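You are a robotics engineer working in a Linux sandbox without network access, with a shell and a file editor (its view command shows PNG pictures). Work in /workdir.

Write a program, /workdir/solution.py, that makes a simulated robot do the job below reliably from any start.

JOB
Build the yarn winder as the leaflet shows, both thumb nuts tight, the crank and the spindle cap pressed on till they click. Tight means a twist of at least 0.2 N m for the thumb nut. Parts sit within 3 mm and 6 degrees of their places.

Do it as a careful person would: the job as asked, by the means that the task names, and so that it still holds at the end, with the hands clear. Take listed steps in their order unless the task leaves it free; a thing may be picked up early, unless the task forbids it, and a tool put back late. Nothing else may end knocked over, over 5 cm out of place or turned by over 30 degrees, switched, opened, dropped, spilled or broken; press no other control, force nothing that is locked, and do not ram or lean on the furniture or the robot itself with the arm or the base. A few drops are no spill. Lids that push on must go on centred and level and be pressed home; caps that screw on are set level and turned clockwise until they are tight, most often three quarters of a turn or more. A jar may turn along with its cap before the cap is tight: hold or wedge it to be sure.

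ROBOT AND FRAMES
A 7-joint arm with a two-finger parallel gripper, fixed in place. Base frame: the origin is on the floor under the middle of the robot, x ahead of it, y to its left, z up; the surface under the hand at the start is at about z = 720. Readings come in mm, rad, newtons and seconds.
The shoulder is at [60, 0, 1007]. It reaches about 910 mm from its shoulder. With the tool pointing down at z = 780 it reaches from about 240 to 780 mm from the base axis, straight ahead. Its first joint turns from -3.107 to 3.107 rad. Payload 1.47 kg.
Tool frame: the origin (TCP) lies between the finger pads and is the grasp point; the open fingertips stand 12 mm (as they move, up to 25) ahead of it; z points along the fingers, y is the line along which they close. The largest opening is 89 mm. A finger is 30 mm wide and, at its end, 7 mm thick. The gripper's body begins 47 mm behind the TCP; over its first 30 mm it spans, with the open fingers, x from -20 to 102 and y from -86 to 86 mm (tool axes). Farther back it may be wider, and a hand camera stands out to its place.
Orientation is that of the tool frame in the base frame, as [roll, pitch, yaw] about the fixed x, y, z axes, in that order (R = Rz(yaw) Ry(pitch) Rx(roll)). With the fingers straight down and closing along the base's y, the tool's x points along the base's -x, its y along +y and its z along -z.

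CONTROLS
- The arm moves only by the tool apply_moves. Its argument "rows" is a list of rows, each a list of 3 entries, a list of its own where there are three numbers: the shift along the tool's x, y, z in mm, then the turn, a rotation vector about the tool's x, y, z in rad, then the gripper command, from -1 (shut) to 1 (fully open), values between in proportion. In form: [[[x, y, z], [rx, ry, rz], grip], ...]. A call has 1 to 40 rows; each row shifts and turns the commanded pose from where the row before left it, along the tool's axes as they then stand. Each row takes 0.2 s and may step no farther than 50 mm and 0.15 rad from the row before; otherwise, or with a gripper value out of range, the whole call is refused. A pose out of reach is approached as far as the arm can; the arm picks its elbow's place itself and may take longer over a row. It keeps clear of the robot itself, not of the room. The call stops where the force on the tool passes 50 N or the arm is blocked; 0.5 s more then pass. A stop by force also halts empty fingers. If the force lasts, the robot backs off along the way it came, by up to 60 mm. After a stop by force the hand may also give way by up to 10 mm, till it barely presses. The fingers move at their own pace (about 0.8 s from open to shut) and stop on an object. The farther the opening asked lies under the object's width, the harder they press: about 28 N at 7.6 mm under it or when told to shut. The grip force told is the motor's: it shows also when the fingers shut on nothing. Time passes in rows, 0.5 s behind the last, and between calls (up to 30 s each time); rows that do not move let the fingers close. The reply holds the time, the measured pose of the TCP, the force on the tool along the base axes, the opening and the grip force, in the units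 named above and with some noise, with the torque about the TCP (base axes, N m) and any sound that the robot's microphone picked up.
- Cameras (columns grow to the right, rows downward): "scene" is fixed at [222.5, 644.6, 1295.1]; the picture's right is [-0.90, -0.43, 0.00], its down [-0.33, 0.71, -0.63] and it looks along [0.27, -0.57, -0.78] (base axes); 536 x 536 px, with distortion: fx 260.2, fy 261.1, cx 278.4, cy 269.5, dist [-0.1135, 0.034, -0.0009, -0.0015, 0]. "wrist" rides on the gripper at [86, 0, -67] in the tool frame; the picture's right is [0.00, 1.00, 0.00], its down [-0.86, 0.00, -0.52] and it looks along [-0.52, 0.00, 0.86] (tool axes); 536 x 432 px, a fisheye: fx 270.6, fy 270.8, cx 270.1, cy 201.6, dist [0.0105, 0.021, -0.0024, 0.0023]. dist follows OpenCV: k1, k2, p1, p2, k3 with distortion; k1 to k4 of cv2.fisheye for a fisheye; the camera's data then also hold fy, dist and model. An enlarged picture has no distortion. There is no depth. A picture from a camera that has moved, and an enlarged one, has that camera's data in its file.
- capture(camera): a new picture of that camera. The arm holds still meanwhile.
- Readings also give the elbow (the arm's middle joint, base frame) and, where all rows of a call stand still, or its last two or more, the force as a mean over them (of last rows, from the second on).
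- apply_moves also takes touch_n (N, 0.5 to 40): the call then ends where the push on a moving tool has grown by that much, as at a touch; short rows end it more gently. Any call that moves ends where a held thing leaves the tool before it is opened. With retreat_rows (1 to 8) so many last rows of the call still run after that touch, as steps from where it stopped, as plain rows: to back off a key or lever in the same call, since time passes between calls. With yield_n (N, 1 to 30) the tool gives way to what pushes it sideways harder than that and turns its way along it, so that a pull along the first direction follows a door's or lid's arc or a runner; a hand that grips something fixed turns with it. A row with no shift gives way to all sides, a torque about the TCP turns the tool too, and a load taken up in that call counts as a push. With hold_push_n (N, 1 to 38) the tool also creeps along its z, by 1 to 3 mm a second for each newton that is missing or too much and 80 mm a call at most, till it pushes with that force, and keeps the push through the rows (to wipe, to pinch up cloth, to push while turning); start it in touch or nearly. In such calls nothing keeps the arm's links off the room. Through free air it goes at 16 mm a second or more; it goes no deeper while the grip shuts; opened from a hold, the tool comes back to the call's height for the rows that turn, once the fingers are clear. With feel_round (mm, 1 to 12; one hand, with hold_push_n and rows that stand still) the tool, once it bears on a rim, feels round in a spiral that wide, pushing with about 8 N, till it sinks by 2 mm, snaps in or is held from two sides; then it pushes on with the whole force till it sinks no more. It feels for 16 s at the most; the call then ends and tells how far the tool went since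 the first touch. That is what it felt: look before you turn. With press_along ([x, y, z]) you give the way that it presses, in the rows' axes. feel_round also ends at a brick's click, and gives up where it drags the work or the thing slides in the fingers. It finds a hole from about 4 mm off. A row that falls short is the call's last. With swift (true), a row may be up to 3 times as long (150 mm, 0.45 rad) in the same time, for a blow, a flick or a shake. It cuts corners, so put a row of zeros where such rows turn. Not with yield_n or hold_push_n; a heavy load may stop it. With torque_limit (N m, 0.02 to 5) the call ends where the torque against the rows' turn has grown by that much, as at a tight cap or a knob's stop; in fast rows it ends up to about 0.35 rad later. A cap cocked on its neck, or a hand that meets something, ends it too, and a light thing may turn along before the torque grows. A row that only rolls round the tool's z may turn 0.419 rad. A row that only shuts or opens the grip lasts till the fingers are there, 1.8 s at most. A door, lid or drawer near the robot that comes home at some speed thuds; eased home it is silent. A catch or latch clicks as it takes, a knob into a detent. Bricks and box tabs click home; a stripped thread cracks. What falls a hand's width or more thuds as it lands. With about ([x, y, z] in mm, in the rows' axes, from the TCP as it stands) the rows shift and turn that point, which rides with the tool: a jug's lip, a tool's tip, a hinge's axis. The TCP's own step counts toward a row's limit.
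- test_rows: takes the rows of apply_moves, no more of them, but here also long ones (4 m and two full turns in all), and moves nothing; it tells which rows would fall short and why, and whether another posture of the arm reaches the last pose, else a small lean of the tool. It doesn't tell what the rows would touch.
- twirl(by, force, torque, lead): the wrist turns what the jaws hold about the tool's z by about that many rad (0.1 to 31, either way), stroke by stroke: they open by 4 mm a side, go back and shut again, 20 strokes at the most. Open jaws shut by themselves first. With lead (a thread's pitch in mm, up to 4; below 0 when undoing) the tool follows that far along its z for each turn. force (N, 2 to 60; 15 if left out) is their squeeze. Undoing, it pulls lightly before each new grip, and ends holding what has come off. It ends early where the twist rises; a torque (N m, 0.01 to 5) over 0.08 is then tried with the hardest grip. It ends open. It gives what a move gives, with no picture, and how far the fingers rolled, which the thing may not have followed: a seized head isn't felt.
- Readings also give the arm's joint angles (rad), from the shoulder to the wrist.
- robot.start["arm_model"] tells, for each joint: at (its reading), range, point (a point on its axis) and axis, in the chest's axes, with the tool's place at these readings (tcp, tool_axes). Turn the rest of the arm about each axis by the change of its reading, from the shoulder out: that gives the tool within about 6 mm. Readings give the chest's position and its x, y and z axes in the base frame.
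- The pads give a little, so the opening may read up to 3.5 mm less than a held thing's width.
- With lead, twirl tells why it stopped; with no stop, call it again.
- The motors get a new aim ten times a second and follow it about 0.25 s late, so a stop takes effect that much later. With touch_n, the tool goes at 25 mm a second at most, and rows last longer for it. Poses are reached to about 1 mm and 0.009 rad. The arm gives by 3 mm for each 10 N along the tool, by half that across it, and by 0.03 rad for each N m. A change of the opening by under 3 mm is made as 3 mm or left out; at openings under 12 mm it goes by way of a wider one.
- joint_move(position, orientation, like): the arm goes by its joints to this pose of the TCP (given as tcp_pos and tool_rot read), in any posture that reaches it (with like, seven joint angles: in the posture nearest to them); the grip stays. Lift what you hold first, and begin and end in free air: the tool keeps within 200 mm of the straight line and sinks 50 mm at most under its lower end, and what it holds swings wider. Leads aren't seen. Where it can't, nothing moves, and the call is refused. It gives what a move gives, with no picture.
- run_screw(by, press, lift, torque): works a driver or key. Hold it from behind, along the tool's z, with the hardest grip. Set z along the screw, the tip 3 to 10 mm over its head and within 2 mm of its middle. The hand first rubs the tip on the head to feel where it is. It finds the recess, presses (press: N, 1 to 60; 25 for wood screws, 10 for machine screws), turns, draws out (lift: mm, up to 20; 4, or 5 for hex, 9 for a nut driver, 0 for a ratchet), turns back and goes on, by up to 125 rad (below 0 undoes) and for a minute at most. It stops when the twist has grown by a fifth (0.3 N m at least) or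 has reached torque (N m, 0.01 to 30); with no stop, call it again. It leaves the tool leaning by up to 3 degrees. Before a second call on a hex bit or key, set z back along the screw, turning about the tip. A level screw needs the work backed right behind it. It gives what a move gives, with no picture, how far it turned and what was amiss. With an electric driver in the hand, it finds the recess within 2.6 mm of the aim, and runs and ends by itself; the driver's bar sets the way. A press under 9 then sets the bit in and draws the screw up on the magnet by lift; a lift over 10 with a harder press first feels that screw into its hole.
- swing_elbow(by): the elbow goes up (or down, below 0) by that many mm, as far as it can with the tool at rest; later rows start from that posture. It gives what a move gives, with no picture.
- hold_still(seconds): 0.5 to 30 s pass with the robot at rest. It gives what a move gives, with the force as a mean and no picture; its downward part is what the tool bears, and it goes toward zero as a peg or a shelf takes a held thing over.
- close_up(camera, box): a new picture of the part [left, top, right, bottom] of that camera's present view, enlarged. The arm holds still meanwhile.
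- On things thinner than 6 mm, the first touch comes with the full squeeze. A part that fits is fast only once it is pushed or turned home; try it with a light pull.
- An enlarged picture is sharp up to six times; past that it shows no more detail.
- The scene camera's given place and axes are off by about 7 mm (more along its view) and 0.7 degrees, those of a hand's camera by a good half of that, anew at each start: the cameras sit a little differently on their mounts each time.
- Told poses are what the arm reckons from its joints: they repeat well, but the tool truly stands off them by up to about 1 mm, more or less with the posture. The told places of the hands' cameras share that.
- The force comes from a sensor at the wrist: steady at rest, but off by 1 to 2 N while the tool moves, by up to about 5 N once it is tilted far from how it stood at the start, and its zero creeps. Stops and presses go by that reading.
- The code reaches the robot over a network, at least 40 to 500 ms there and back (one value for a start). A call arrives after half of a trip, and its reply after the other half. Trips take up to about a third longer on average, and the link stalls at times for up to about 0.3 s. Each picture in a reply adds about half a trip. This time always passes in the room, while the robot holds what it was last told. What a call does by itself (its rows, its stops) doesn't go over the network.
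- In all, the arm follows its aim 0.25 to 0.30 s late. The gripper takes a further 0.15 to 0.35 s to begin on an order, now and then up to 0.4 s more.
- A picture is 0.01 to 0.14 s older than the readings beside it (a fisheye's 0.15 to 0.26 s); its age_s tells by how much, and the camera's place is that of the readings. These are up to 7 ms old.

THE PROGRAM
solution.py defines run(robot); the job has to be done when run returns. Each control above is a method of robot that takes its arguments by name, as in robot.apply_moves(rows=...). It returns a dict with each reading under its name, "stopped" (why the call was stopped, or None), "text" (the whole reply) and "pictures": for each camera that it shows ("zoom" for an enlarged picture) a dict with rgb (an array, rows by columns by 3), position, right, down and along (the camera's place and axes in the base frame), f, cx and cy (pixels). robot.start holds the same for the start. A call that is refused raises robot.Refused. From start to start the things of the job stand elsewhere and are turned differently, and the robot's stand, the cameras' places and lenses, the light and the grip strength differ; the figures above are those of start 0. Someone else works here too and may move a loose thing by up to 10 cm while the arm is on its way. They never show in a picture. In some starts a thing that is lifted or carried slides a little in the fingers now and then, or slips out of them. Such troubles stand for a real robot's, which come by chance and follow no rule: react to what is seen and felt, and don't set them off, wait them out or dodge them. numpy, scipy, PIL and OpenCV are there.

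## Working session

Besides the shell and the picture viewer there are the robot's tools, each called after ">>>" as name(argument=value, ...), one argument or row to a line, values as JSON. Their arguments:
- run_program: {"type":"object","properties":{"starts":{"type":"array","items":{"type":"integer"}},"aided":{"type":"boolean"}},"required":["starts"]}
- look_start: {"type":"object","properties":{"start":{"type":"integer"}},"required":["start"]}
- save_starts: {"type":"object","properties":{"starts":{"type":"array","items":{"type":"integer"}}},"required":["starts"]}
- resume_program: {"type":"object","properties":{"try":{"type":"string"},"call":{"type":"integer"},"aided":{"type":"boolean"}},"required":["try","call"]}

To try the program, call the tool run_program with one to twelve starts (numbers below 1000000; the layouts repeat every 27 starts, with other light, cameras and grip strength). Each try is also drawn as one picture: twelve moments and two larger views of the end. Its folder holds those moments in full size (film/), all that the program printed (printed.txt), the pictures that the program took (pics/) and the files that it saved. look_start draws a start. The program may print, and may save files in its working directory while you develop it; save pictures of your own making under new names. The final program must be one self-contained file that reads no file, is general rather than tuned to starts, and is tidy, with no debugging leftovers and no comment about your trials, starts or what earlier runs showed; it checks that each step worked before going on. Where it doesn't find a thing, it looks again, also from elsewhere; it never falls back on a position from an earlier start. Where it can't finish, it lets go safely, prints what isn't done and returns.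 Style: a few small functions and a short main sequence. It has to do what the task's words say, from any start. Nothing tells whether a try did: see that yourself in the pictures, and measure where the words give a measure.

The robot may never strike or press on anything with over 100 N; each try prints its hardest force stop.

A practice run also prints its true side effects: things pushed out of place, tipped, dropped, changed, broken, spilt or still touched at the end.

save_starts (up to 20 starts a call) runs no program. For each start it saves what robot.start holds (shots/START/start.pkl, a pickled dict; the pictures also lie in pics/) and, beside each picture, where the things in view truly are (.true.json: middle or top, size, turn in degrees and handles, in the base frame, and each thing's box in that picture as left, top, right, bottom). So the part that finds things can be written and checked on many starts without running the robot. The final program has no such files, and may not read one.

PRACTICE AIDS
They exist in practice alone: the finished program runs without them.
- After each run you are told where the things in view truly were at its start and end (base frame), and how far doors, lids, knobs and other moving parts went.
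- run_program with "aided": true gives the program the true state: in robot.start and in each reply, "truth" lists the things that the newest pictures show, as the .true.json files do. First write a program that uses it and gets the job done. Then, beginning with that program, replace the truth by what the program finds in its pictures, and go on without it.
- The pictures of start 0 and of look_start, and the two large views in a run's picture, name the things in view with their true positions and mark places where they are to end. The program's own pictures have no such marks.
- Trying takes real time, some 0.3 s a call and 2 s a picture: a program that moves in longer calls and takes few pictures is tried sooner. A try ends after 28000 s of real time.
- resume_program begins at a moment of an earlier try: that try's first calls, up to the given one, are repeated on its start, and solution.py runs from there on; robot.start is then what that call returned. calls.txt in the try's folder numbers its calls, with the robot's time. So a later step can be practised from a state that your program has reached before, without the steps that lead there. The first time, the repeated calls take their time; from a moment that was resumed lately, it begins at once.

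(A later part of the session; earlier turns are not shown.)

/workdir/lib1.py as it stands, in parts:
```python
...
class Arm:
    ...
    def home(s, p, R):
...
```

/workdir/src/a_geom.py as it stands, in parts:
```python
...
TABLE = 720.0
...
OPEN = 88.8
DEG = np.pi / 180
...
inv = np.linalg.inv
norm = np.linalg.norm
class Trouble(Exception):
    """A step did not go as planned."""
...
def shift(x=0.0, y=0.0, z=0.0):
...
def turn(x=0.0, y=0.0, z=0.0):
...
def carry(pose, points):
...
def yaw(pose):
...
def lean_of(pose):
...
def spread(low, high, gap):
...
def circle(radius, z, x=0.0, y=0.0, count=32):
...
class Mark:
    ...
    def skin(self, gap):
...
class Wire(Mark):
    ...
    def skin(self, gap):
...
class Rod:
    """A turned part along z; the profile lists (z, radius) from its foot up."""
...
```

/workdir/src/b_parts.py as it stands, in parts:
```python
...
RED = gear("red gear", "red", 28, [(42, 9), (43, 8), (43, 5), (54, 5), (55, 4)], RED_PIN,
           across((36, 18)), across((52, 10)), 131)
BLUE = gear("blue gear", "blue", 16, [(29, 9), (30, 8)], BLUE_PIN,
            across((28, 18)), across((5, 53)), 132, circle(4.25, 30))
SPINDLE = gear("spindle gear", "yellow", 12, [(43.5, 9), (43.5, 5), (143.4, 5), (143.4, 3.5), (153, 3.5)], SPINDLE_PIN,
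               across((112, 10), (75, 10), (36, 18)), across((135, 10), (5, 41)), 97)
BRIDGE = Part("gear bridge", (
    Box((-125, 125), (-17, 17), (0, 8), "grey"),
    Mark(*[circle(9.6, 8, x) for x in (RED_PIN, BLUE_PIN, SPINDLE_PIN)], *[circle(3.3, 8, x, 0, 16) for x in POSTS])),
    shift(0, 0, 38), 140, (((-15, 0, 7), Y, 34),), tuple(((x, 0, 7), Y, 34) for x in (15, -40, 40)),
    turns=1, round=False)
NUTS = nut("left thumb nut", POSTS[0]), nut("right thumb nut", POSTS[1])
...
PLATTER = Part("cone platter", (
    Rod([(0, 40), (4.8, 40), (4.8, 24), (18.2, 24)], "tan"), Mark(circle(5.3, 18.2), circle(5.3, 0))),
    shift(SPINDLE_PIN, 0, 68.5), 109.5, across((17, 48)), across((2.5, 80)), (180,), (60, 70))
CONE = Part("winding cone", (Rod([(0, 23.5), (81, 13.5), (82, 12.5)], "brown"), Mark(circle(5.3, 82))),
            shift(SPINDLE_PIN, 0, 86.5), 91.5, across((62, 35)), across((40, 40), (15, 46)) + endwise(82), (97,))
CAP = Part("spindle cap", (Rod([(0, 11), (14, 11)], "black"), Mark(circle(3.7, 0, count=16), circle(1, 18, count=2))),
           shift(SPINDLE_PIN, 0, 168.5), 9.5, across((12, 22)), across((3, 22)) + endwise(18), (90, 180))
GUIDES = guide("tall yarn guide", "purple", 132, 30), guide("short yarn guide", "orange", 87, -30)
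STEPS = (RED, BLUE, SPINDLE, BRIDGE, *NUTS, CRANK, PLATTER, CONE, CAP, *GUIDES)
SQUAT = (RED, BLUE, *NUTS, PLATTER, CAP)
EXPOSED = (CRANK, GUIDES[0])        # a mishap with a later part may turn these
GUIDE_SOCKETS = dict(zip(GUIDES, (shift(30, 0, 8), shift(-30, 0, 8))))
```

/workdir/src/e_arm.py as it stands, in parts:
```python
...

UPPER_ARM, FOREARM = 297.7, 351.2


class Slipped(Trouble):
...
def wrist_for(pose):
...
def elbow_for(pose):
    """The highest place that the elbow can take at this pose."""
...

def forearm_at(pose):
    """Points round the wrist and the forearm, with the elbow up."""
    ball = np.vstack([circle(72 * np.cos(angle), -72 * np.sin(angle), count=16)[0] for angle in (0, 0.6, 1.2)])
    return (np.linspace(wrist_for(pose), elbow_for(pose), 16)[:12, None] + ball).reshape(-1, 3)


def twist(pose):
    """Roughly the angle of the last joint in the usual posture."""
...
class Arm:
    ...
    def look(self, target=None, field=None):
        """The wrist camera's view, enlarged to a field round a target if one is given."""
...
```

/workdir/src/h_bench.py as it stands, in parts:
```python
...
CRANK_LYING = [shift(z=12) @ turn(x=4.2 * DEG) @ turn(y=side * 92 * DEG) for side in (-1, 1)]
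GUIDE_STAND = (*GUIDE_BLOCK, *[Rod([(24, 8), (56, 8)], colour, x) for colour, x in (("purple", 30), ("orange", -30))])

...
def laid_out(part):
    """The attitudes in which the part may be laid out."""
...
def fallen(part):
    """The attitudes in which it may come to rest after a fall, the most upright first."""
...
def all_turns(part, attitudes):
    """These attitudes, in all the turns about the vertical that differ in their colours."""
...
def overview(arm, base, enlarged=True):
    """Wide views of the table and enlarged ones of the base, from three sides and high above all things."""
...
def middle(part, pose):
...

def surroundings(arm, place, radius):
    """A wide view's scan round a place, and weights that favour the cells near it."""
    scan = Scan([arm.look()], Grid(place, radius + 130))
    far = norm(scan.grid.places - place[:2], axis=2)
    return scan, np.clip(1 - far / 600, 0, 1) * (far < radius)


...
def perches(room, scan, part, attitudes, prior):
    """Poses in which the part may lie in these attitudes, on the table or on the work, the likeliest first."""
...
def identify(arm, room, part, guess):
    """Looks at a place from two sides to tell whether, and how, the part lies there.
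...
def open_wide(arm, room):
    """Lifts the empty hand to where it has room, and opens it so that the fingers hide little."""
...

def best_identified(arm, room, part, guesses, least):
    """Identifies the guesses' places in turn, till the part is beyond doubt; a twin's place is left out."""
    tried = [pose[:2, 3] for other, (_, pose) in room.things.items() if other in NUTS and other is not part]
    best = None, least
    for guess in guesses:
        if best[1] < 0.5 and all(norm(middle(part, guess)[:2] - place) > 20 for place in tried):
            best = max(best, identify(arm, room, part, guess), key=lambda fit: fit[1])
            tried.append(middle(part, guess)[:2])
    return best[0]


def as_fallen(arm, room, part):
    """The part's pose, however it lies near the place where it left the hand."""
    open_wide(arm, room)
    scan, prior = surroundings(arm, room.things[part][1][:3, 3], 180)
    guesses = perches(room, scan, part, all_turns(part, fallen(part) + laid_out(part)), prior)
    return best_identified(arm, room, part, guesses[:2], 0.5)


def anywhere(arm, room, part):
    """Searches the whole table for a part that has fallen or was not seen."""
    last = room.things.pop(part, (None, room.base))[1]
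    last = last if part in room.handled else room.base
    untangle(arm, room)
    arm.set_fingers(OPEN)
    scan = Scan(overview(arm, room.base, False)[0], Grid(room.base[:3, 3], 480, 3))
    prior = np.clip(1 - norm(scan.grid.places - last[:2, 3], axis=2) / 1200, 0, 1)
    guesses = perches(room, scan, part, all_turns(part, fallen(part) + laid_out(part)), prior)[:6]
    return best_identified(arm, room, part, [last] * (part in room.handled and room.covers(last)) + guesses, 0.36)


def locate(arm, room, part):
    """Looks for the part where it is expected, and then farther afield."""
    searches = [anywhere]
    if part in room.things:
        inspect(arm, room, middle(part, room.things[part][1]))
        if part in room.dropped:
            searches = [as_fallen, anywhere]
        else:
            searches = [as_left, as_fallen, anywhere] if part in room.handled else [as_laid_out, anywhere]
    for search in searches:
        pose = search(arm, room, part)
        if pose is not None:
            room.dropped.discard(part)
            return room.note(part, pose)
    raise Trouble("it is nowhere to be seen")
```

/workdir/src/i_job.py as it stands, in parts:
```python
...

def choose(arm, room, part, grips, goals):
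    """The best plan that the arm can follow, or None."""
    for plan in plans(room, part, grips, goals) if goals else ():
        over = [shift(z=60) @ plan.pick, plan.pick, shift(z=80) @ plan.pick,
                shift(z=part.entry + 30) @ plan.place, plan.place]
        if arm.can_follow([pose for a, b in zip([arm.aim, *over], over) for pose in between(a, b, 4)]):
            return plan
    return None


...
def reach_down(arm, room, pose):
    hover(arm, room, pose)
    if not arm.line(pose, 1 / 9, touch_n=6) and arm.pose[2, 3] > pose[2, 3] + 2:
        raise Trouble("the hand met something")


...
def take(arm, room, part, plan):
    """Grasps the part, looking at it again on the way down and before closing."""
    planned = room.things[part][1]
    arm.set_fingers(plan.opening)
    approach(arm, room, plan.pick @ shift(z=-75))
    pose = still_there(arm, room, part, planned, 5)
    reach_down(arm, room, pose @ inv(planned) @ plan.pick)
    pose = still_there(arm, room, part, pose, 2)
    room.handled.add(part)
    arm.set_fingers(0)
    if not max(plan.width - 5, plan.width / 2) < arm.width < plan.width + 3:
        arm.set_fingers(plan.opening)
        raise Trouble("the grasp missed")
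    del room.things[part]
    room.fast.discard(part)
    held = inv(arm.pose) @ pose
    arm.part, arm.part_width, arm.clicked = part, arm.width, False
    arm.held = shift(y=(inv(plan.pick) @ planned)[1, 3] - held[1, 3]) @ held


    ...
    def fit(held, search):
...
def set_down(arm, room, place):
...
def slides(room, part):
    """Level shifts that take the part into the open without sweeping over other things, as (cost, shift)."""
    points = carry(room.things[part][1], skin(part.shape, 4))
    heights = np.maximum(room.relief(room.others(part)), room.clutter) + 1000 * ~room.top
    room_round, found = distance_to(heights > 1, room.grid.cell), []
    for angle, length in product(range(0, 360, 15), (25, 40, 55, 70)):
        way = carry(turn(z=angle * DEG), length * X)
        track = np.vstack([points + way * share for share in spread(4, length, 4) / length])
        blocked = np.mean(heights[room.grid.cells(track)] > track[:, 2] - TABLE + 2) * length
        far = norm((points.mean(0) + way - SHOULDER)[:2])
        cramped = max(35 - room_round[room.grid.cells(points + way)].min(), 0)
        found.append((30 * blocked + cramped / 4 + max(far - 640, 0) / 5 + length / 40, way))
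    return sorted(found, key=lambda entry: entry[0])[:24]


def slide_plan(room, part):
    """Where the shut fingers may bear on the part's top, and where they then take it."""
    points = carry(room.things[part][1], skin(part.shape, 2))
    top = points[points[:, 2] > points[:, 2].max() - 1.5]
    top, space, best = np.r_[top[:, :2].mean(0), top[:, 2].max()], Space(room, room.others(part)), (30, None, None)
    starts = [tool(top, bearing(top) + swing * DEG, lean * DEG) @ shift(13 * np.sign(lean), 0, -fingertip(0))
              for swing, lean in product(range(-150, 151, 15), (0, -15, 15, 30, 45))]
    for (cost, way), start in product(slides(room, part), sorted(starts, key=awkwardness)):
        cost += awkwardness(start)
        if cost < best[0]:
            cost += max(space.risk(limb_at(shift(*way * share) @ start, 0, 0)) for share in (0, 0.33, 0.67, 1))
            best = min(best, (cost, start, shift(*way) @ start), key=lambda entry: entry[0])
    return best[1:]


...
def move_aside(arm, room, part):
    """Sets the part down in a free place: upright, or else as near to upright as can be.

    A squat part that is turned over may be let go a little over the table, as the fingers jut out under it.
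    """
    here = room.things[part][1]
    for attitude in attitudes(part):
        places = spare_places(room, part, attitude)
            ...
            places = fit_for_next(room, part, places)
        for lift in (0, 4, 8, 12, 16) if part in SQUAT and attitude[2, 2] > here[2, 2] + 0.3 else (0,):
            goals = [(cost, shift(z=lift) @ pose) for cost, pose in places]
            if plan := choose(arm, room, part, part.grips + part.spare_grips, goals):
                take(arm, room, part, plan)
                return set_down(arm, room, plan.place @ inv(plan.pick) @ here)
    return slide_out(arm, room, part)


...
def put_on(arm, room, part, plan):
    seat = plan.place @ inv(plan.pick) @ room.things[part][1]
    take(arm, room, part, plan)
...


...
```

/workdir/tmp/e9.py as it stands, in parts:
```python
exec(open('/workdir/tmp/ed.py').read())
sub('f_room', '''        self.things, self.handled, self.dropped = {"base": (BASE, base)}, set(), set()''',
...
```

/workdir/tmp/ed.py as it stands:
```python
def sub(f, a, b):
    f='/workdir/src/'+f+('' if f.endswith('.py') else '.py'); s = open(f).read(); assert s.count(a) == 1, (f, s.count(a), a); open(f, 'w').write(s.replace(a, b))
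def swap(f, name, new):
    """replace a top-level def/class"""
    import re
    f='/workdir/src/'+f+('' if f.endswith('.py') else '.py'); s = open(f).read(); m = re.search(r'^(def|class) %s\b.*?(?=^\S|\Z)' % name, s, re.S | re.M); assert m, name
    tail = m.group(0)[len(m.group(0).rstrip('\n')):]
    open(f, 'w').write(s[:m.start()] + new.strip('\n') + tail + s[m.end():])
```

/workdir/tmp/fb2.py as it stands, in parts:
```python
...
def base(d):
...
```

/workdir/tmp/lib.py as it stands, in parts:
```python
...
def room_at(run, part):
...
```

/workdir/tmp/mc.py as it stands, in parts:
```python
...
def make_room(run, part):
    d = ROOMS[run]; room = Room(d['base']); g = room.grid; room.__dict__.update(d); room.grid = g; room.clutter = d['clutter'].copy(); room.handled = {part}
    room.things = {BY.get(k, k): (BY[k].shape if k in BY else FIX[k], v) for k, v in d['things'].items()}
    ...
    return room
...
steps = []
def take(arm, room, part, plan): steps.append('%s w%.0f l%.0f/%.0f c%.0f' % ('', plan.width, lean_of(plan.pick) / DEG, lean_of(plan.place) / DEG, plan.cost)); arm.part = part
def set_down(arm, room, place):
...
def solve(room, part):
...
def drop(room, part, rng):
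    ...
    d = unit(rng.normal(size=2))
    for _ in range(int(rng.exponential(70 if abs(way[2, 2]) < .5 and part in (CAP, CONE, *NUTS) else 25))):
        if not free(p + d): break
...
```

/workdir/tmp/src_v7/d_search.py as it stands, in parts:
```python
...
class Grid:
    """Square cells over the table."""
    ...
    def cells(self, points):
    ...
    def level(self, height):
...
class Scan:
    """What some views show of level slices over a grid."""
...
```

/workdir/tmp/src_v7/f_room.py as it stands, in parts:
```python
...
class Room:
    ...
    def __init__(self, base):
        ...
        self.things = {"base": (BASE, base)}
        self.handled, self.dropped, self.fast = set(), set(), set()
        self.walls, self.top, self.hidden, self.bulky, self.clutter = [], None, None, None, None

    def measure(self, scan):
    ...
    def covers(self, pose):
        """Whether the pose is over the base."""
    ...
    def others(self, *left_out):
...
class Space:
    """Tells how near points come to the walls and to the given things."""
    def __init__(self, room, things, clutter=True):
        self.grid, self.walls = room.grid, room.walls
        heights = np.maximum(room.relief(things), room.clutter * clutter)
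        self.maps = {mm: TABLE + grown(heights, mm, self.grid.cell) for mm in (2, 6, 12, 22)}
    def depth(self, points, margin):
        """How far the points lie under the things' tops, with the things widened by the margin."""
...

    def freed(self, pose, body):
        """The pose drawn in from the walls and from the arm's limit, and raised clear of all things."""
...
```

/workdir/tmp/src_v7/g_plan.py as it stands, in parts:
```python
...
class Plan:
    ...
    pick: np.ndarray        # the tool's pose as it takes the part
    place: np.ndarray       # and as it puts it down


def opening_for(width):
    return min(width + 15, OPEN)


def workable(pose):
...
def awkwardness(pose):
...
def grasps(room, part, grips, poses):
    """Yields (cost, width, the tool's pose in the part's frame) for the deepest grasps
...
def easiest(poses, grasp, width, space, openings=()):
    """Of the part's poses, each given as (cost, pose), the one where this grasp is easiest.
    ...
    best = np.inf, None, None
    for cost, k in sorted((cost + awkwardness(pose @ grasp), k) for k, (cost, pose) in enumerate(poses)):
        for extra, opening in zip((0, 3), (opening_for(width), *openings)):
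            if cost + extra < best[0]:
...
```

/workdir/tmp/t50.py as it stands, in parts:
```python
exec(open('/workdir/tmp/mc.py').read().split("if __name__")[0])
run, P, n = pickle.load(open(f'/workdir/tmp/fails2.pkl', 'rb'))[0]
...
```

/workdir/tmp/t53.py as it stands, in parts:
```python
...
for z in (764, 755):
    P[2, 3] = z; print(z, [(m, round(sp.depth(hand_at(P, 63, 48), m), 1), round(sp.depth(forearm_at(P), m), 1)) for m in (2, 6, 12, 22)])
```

```bash
cd /workdir && cp -r src tmp/src_v8 && python3 - <<'E'
exec(open('/workdir/tmp/ed.py').read())
# C: a dense ball round the wrist
swap('e_arm','forearm_at','''
def forearm_at(pose):
    """Points under the wrist and the forearm, with the elbow up."""
    ball = np.vstack([circle(72 * np.cos(angle), -72 * np.sin(angle), count=16)[0] for angle in (0, 0.6, 1.2)])
    forearm = np.linspace(wrist_for(pose), elbow_for(pose), 16)[:12, None] + ball
    return np.vstack([wrist_for(pose) + skin(WRIST, 5), forearm.reshape(-1, 3)])
''')
sub('e_arm','UPPER_ARM, FOREARM = 297.7, 351.2\n','UPPER_ARM, FOREARM = 297.7, 351.2\nWRIST = (Rod([(-66, 20), (-48, 48), (-25, 63), (0, 68)]),)\n')
# B: bumps
sub('f_room','''        self.handled, self.dropped, self.fast = set(), set(), set()
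''','''        self.handled, self.dropped, self.fast = set(), set(), set()
        self.bumps, self.vacant = [], []    # poses at which the hand met something; places searched in vain
''')
sub('f_room','''        self.grid, self.walls = room.grid, room.walls
''','''        self.grid, self.walls, self.bumps = room.grid, room.walls, room.bumps
''')
sub('f_room','''    def freed(self, pose, body):''','''    def bumps_near(self, pose):
        return sum(norm((bump - pose)[:2, 3]) < 25 and norm((bump - pose)[:3, :3]) < 0.5 for bump in self.bumps)

    def freed(self, pose, body):''')
sub('g_plan','''    for cost, k in sorted((cost + awkwardness(pose @ grasp), k) for k, (cost, pose) in enumerate(poses)):
''','''    costs = [cost + awkwardness(pose @ grasp) + 15 * space.bumps_near(pose @ grasp) for cost, pose in poses]
    for cost, k in sorted(zip(costs, range(len(poses)))):
''')
sub('i_job','''        raise Trouble("the hand met something")''','''        room.bumps.append(pose)
        raise Trouble("the hand met something")''')
# A: skewed grasps
sub('g_plan','''    place: np.ndarray       # and as it puts it down
''','''    place: np.ndarray       # and as it puts it down
    swing: np.ndarray       # how the part is turned on the table as the fingers close

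    def result(self, pose):
        """Where the part comes to be, from this pose."""
        return self.place @ inv(self.pick) @ self.swing @ pose
''')
swap('g_plan','plans','''
def plans(room, part, grips, goals, skew=0.0):
    """Ways to take the part from where it lies to one of the goals, (cost, pose), the best first.

    A turned part that has fallen over is planned for as if it were rolled till its y is level.
    A rod may be taken at a skew, which the closing fingers take out.
    """
    here, space, found = room.things[part][1], Space(room, room.others(part)), []
    over = part.turns > 1 and abs(here[2, 2]) < 0.99
    roll = turn(z=-np.arctan2(here[2, 1], -here[2, 0]) * over)
    starts = [here @ roll @ turn(z=2 * np.pi * k / part.turns) for k in range(part.turns)]
    goals = [(cost, pose @ roll if pose[2, 2] > 0.99 else pose) for cost, pose in goals]
    sides = [starts[0], starts[0] @ turn(z=np.pi)][:1 + (part.turns > 1 and here[2, 2] < 0.99)]
    options = [option for side in sides for option in grasps(room, part, grips, (side, goals[0][1]))]
    for cost, width, grasp in sorted(options, key=lambda option: option[0] + 6 * lean_of(goals[0][1] @ option[2]) ** 2):
        limit, span = found[-1].cost if len(found) > 5 else 60, width / np.cos(skew) + 32 * abs(np.tan(skew))
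        pivot = carry(here, carry(grasp, 18 * Z) * Z)
        swing = shift(*pivot) @ turn(z=skew) @ shift(*-pivot)
        if cost > limit or span > 82 or skew and space.depth(carry(swing @ here, skin(part.shape, 4)), 2) > 2:
            continue
        taking, pick, opening = easiest([(0, swing @ pose) for pose in starts], grasp, span, space, [min(span + 6, OPEN)])
        if cost + taking < limit:
            putting, place, _ = easiest(goals, grasp, width, space)
            found += [Plan(cost + taking + putting, width, opening, pick, place, swing)] * (cost + taking + putting < limit)
            found = sorted(found, key=lambda plan: plan.cost)[:6]
    return found
''')
sub('i_job','''def choose(arm, room, part, grips, goals):
    """The best plan that the arm can follow, or None."""
    for plan in plans(room, part, grips, goals) if goals else ():''','''def choose(arm, room, part, grips, goals, skew=0.0):
    """The best plan that the arm can follow, or None."""
    for plan in plans(room, part, grips, goals, skew) if goals else ():''')
sub('i_job','''    held = inv(arm.pose) @ pose
''','''    held = inv(arm.pose) @ plan.swing @ pose
''')
sub('i_job','(inv(plan.pick) @ planned)[1, 3]','(inv(plan.pick) @ plan.swing @ planned)[1, 3]')
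sub('i_job','seat = plan.place @ inv(plan.pick) @ room.things[part][1]','seat = plan.result(room.things[part][1])')
sub('i_job','''        for lift in (0, 4, 8, 12, 16) if part in SQUAT and attitude[2, 2] > here[2, 2] + 0.3 else (0,):
            goals = [(cost, shift(z=lift) @ pose) for cost, pose in places]
            if plan := choose(arm, room, part, part.grips + part.spare_grips, goals):
                take(arm, room, part, plan)
                return set_down(arm, room, plan.place @ inv(plan.pick) @ here)
''','''        lifts = (0, 4, 8, 12, 16) if part in SQUAT and attitude[2, 2] > here[2, 2] + 0.3 else (0,)
        skews = (0, 25, -25, 45, -45) if part in RODS and max(attitude[2, 2], here[2, 2]) < 0.3 else (0,)
        for lift, skew in product(lifts, skews):
            goals = [(cost, shift(z=lift) @ pose) for cost, pose in places]
            if plan := choose(arm, room, part, part.grips + part.spare_grips, goals, skew * DEG):
                take(arm, room, part, plan)
                return set_down(arm, room, plan.result(here))
''')
sub('b_parts','SQUAT = (RED, BLUE, *NUTS, PLATTER, CAP)\n','SQUAT, RODS = (RED, BLUE, *NUTS, PLATTER, CAP), (SPINDLE, CONE, *GUIDES)\n')
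# E: slides
sub('i_job','(25, 40, 55, 70)','(25, 40, 60, 85, 120)')
sub('i_job','''        cramped = max(35 - room_round[room.grid.cells(points + way)].min(), 0)
        found.append((30 * blocked + cramped / 4 + max(far - 640, 0) / 5 + length / 40, way))''','''        cramped = np.maximum(40 - room_round[room.grid.cells(points + way)], 0)
        found.append((30 * blocked + cramped.max() / 8 + cramped.mean() / 2 + max(far - 640, 0) / 8 + length / 50, way))''')
sub('i_job','(30, None, None)','(45, None, None)')
sub('i_job','for share in (0, 0.33, 0.67, 1))','for share in spread(0, 1, 0.2))')
# D: search
sub('h_bench','''def surroundings(arm, place, radius):
    """A wide view's scan round a place, and weights that favour the cells near it."""
    scan = Scan([arm.look()], Grid(place, radius + 130))''','''def surroundings(arm, place, radius, masked=()):
    """A wide view's scan round a place, and weights that favour the cells near it."""
    scan = Scan([arm.look()], Grid(place, radius + 130), masked)''')
swap('h_bench','best_identified','''
def best_identified(arm, room, part, guesses, least, count):
    """Identifies so many of the guesses' places in turn, till the part is beyond doubt."""
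    tried = room.vacant + [pose[:2, 3] for nut, (_, pose) in room.things.items() if nut is not part and {nut, part} == {*NUTS}]
    fresh = (guess for guess in guesses if all(norm(middle(part, guess)[:2] - place) > 20 for place in tried))
    best = None, least
    for guess in islice(fresh, count):
        pose, support = identify(arm, room, part, guess)
        tried.append(middle(part, guess)[:2])
        room.vacant += tried[-1:] * (support < 0.08)
        best = max(best, (pose, support), key=lambda fit: fit[1])
        if support > 0.5:
            break
    return best[0]
''')
sub('h_bench',' if nut is not part and {nut, part} == {*NUTS}]',' if {nut, part} == {*NUTS}]')
sub('h_bench','''    scan, prior = surroundings(arm, room.things[part][1][:3, 3], 180)
    guesses = perches(room, scan, part, all_turns(part, fallen(part) + laid_out(part)), prior)
    return best_identified(arm, room, part, guesses[:2], 0.5)''','''    scan, prior = surroundings(arm, room.things[part][1][:3, 3], 180, room.others(part, *LOW))
    guesses = perches(room, scan, part, all_turns(part, fallen(part) + laid_out(part)), prior)
    return best_identified(arm, room, part, guesses, 0.5, 2)''')
sub('h_bench','''    scan = Scan(overview(arm, room.base, False)[0], Grid(room.base[:3, 3], 480, 3))
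    prior = np.clip(1 - norm(scan.grid.places - last[:2, 3], axis=2) / 1200, 0, 1)
    guesses = perches(room, scan, part, all_turns(part, fallen(part) + laid_out(part)), prior)[:6]
    return best_identified(arm, room, part, [last] * (part in room.handled and room.covers(last)) + guesses, 0.36)''','''    scan = Scan(overview(arm, room.base, False)[0], Grid(room.base[:3, 3], 480, 3), room.others(*LOW))
    prior = np.clip(1 - norm(scan.grid.places - last[:2, 3], axis=2) / 1200, 0, 1)
    for place in room.vacant:
        prior[norm(scan.grid.places - place, axis=2) < 20] = 0
    guesses = perches(room, scan, part, all_turns(part, fallen(part) + laid_out(part)), prior)
    return best_identified(arm, room, part, guesses + [last] * (part in room.handled and room.covers(last)), 0.36, 5)''')
sub('h_bench','''            room.dropped.discard(part)
''','''            room.dropped.discard(part)
            room.vacant.clear()
''')
sub('h_bench','''GUIDE_STAND = (''','''LOW = ("base", "rest", RED, BLUE, BRIDGE)       # a fallen part may lie on these, so they are not masked in a search
GUIDE_STAND = (''')
E
grep -n "ID\.\|UT" /dev/null; python3 - <<'E'
import re,glob
# how often did as_fallen succeed by itself?
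for d in sorted(glob.glob('/workdir/runs/029_*')):
    s=''
    for l in open(d+'/log.txt'):
        if l.startswith('DROP'): s+=' |'+l.split()[-1][:4]
        if 'untangle joint' in l: s+=' UT'
        if l.startswith('IDENT'): s+=' I'
    print(s[:300])
E
```

```text
 |gear UT I |gear UT I |gear UT I |brid UT I UT I UT I UT I UT I UT I UT I UT I |nut UT I I UT I I |cran UT I I I I I |plat UT I I UT I |cone UT I |cap UT I |guid UT I
 |gear UT I |gear UT I UT I |gear UT I |brid UT I |nut UT I |plat UT I |cone UT I I |cap UT I I I I UT I I I I UT I I I UT I I I |guid UT I I UT I UT I UT I UT I
 |gear UT I |gear UT I |gear UT I |brid UT I UT I UT I UT I UT I UT I |nut UT I I UT I UT I |cran UT I |plat UT I |cone UT I |cap UT I |guid UT I
 |gear UT I UT I |gear UT I I UT I I UT I UT I I |gear UT I
 |gear UT I |gear UT I I UT I UT I |gear UT I |brid UT I |nut UT I I |cran UT I I |plat UT I |cone UT I UT I |cap UT I |guid UT I
 |gear UT I |gear UT I |gear UT I |brid UT I UT I |nut UT I I |cran UT I |plat UT I |cone UT I |cap UT I |guid UT I
```

```bash
cd /workdir && python3 - <<'E'
exec(open('/workdir/tmp/ed.py').read())
sub('h_bench','tried = room.vacant + [pose','tried = [pose')
swap('h_bench','as_fallen','''
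def as_fallen(arm, room, part):
    """The part's pose, however it lies near the place where it left the hand; it may have fallen home."""
    open_wide(arm, room)
    last, seat = room.things[part][1][:3, 3], room.base @ part.seat
    scan, prior = surroundings(arm, last, 180, room.others(part, *LOW))
    guesses = perches(room, scan, part, all_turns(part, fallen(part) + laid_out(part)), prior)
    return best_identified(arm, room, part, [seat] * int(norm(last[:2] - seat[:2, 3]) < 12) + guesses, 0.5, 2)
''')
sub('h_bench','guesses + [last] * (part in room.handled and room.covers(last)), 0.36, 5)','[*guesses, room.base @ part.seat], 0.36, 5)')
sub('g_plan','''        limit, span = found[-1].cost if len(found) > 5 else 60, width / np.cos(skew) + 32 * abs(np.tan(skew))
        pivot = carry(here, carry(grasp, 18 * Z) * Z)
        swing = shift(*pivot) @ turn(z=skew) @ shift(*-pivot)
        if cost > limit or span > 82 or skew and space.depth(carry(swing @ here, skin(part.shape, 4)), 2) > 2:
            continue
        taking, pick, opening = easiest([(0, swing @ pose) for pose in starts], grasp, span, space, [min(span + 6, OPEN)])
        if cost + taking < limit:
            putting, place, _ = easiest(goals, grasp, width, space)
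            found += [Plan(cost + taking + putting, width, opening, pick, place, swing)] * (cost + taking + putting < limit)
            found = sorted(found, key=lambda plan: plan.cost)[:6]
''','''        limit, span = found[-1].cost if len(found) > 5 else 60, width / np.cos(skew) + 32 * abs(np.tan(skew))
        pivot = carry(here, carry(grasp, 18 * Z) * Z)
        swing = shift(*pivot) @ turn(z=skew) @ shift(*-pivot)
        if cost > limit or span > 82 or skew and space.depth(carry(swing @ here, skin(part.shape, 4)), 2) > 2:
            continue
        swung = [(cost, swing @ pose) for pose in starts]
        cost, pick, opening = easiest(swung, grasp, span, space, [min(span + 6, OPEN)])
        putting, place, _ = easiest(goals, grasp, width, space) if cost < limit else (np.inf, None, None)
        if cost + putting < limit:
            found.append(Plan(cost + putting, width, opening, pick, place, swing))
            found = sorted(found, key=lambda plan: plan.cost)[:6]
''')
s=open('/workdir/tmp/mc.py').read()
s=s.replace("steps.append('%s w%.0f l%.0f/%.0f c%.0f' % ('', plan.width,","slid.extend([1] * int(abs(yaw(plan.swing)) > .1)); steps.append('%s w%.0f l%.0f/%.0f c%.0f' % ('SKEW' * int(abs(yaw(plan.swing)) > .1), plan.width,")
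s=s.replace("room.handled = {part}","room.handled = {part}; room.bumps = []")
s=s.replace("    for _ in range(int(rng.exponential(70 if","    for _ in range(int(rng.exponential(70 if part in RODS and abs(way[2, 2]) < .5 else 70 if")
open('/workdir/tmp/mc.py','w').write(s)
E
cat > tmp/t54.py <<'E'
exec(open('/workdir/tmp/mc.py').read().split("if __name__")[0])
exec(open('/workdir/tmp/lib.py').read().split('\n',1)[1])
def lying(part, mid, az):
    w = turn(z=az * DEG) @ fallen(part)[-1]; return shift(*np.array(mid) - middle(part, w)[:2], TABLE) @ w
for run, part, P in [('029_start49', SPINDLE, lying(SPINDLE, (888, 379), -13)), ('029_start49', SPINDLE, lying(SPINDLE, (888, 379), 167)), ('029_start20', GUIDES[0], lying(GUIDES[0], (802, 232), 134)),
                     ('029_start6', CONE, lying(CONE, (942, 195), 134)), ('029_start11', BRIDGE, None), ('029_start48', BRIDGE, 1), ('029_start6', PLATTER, shift(713.6, 249, TABLE))]:
    room, V = room_at(run, part)
    if part is BRIDGE: P = room.base @ (shift(-6.6, -91.6, 0) if P is None else shift(-3.7, -82.8, 0))
    room.things[part] = part.shape, P; t = time.time()
    print(run, part.name, solve(room, part), steps, '%.0fs' % (time.time() - t), flush=True)
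E
python3 tmp/t54.py; grep "IDENT spindle" runs/029_start49/log.txt
```

```text
029_start49 spindle gear False [] 15s
029_start49 spindle gear False [] 16s
029_start20 tall yarn guide True ['SKEW w16 l30/30 c43 t90 h0', ' w16 l50/-40 c26'] 11s
029_start6 winding cone False [] 14s
029_start11 gear bridge True ['SLIDE 25', 'SLIDE 120', ' w34 l0/0 c11'] 10s
029_start48 gear bridge True ['SLIDE 85', 'SLIDE 120', ' w34 l0/0 c9'] 8s
029_start6 cone platter True [' w48 l40/40 c19'] 3s
IDENT spindle gear [342.23 579.38 720.  ] [352.36 580.06 701.36] tilt 2 0.05
IDENT spindle gear [777.23 348.38 742.37] [799.49 361.32 721.2 ] tilt 0 0.69
IDENT spindle gear [804.23 360.38 742.37] [812.08 368.54 742.37] tilt 97 0.81
```

```bash
cd /workdir && ls && cat build.sh && awk 'length>120{print FILENAME": "FNR}' src/*.py; wc -l src/*.py
```

```text
__pycache__
brief.py
build.sh
dev.py
fitlib.py
lg.sh
lib0.py
lib1.py
mont.py
pics
runs
shots
show.sh
solution.py
src
start0
tmp
z_dev.py
#!/bin/bash
# build.sh [final | 'python line for the dev hooks']
cd /workdir
if [ "$1" = final ]; then cat src/[a-y]_*.py > solution.py; else cat src/[a-y]_*.py z_dev.py | sed "s|^#DROPLINE|$1|" > solution.py; fi
python3 -m py_compile solution.py && python3 -m pyflakes solution.py 2>/dev/null; wc -l solution.py
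  231 src/a_geom.py
   94 src/b_parts.py
  157 src/c_vision.py
  120 src/d_search.py
  177 src/e_arm.py
  147 src/f_room.py
  108 src/g_plan.py
  397 src/h_bench.py
  449 src/i_job.py
 1880 total
```

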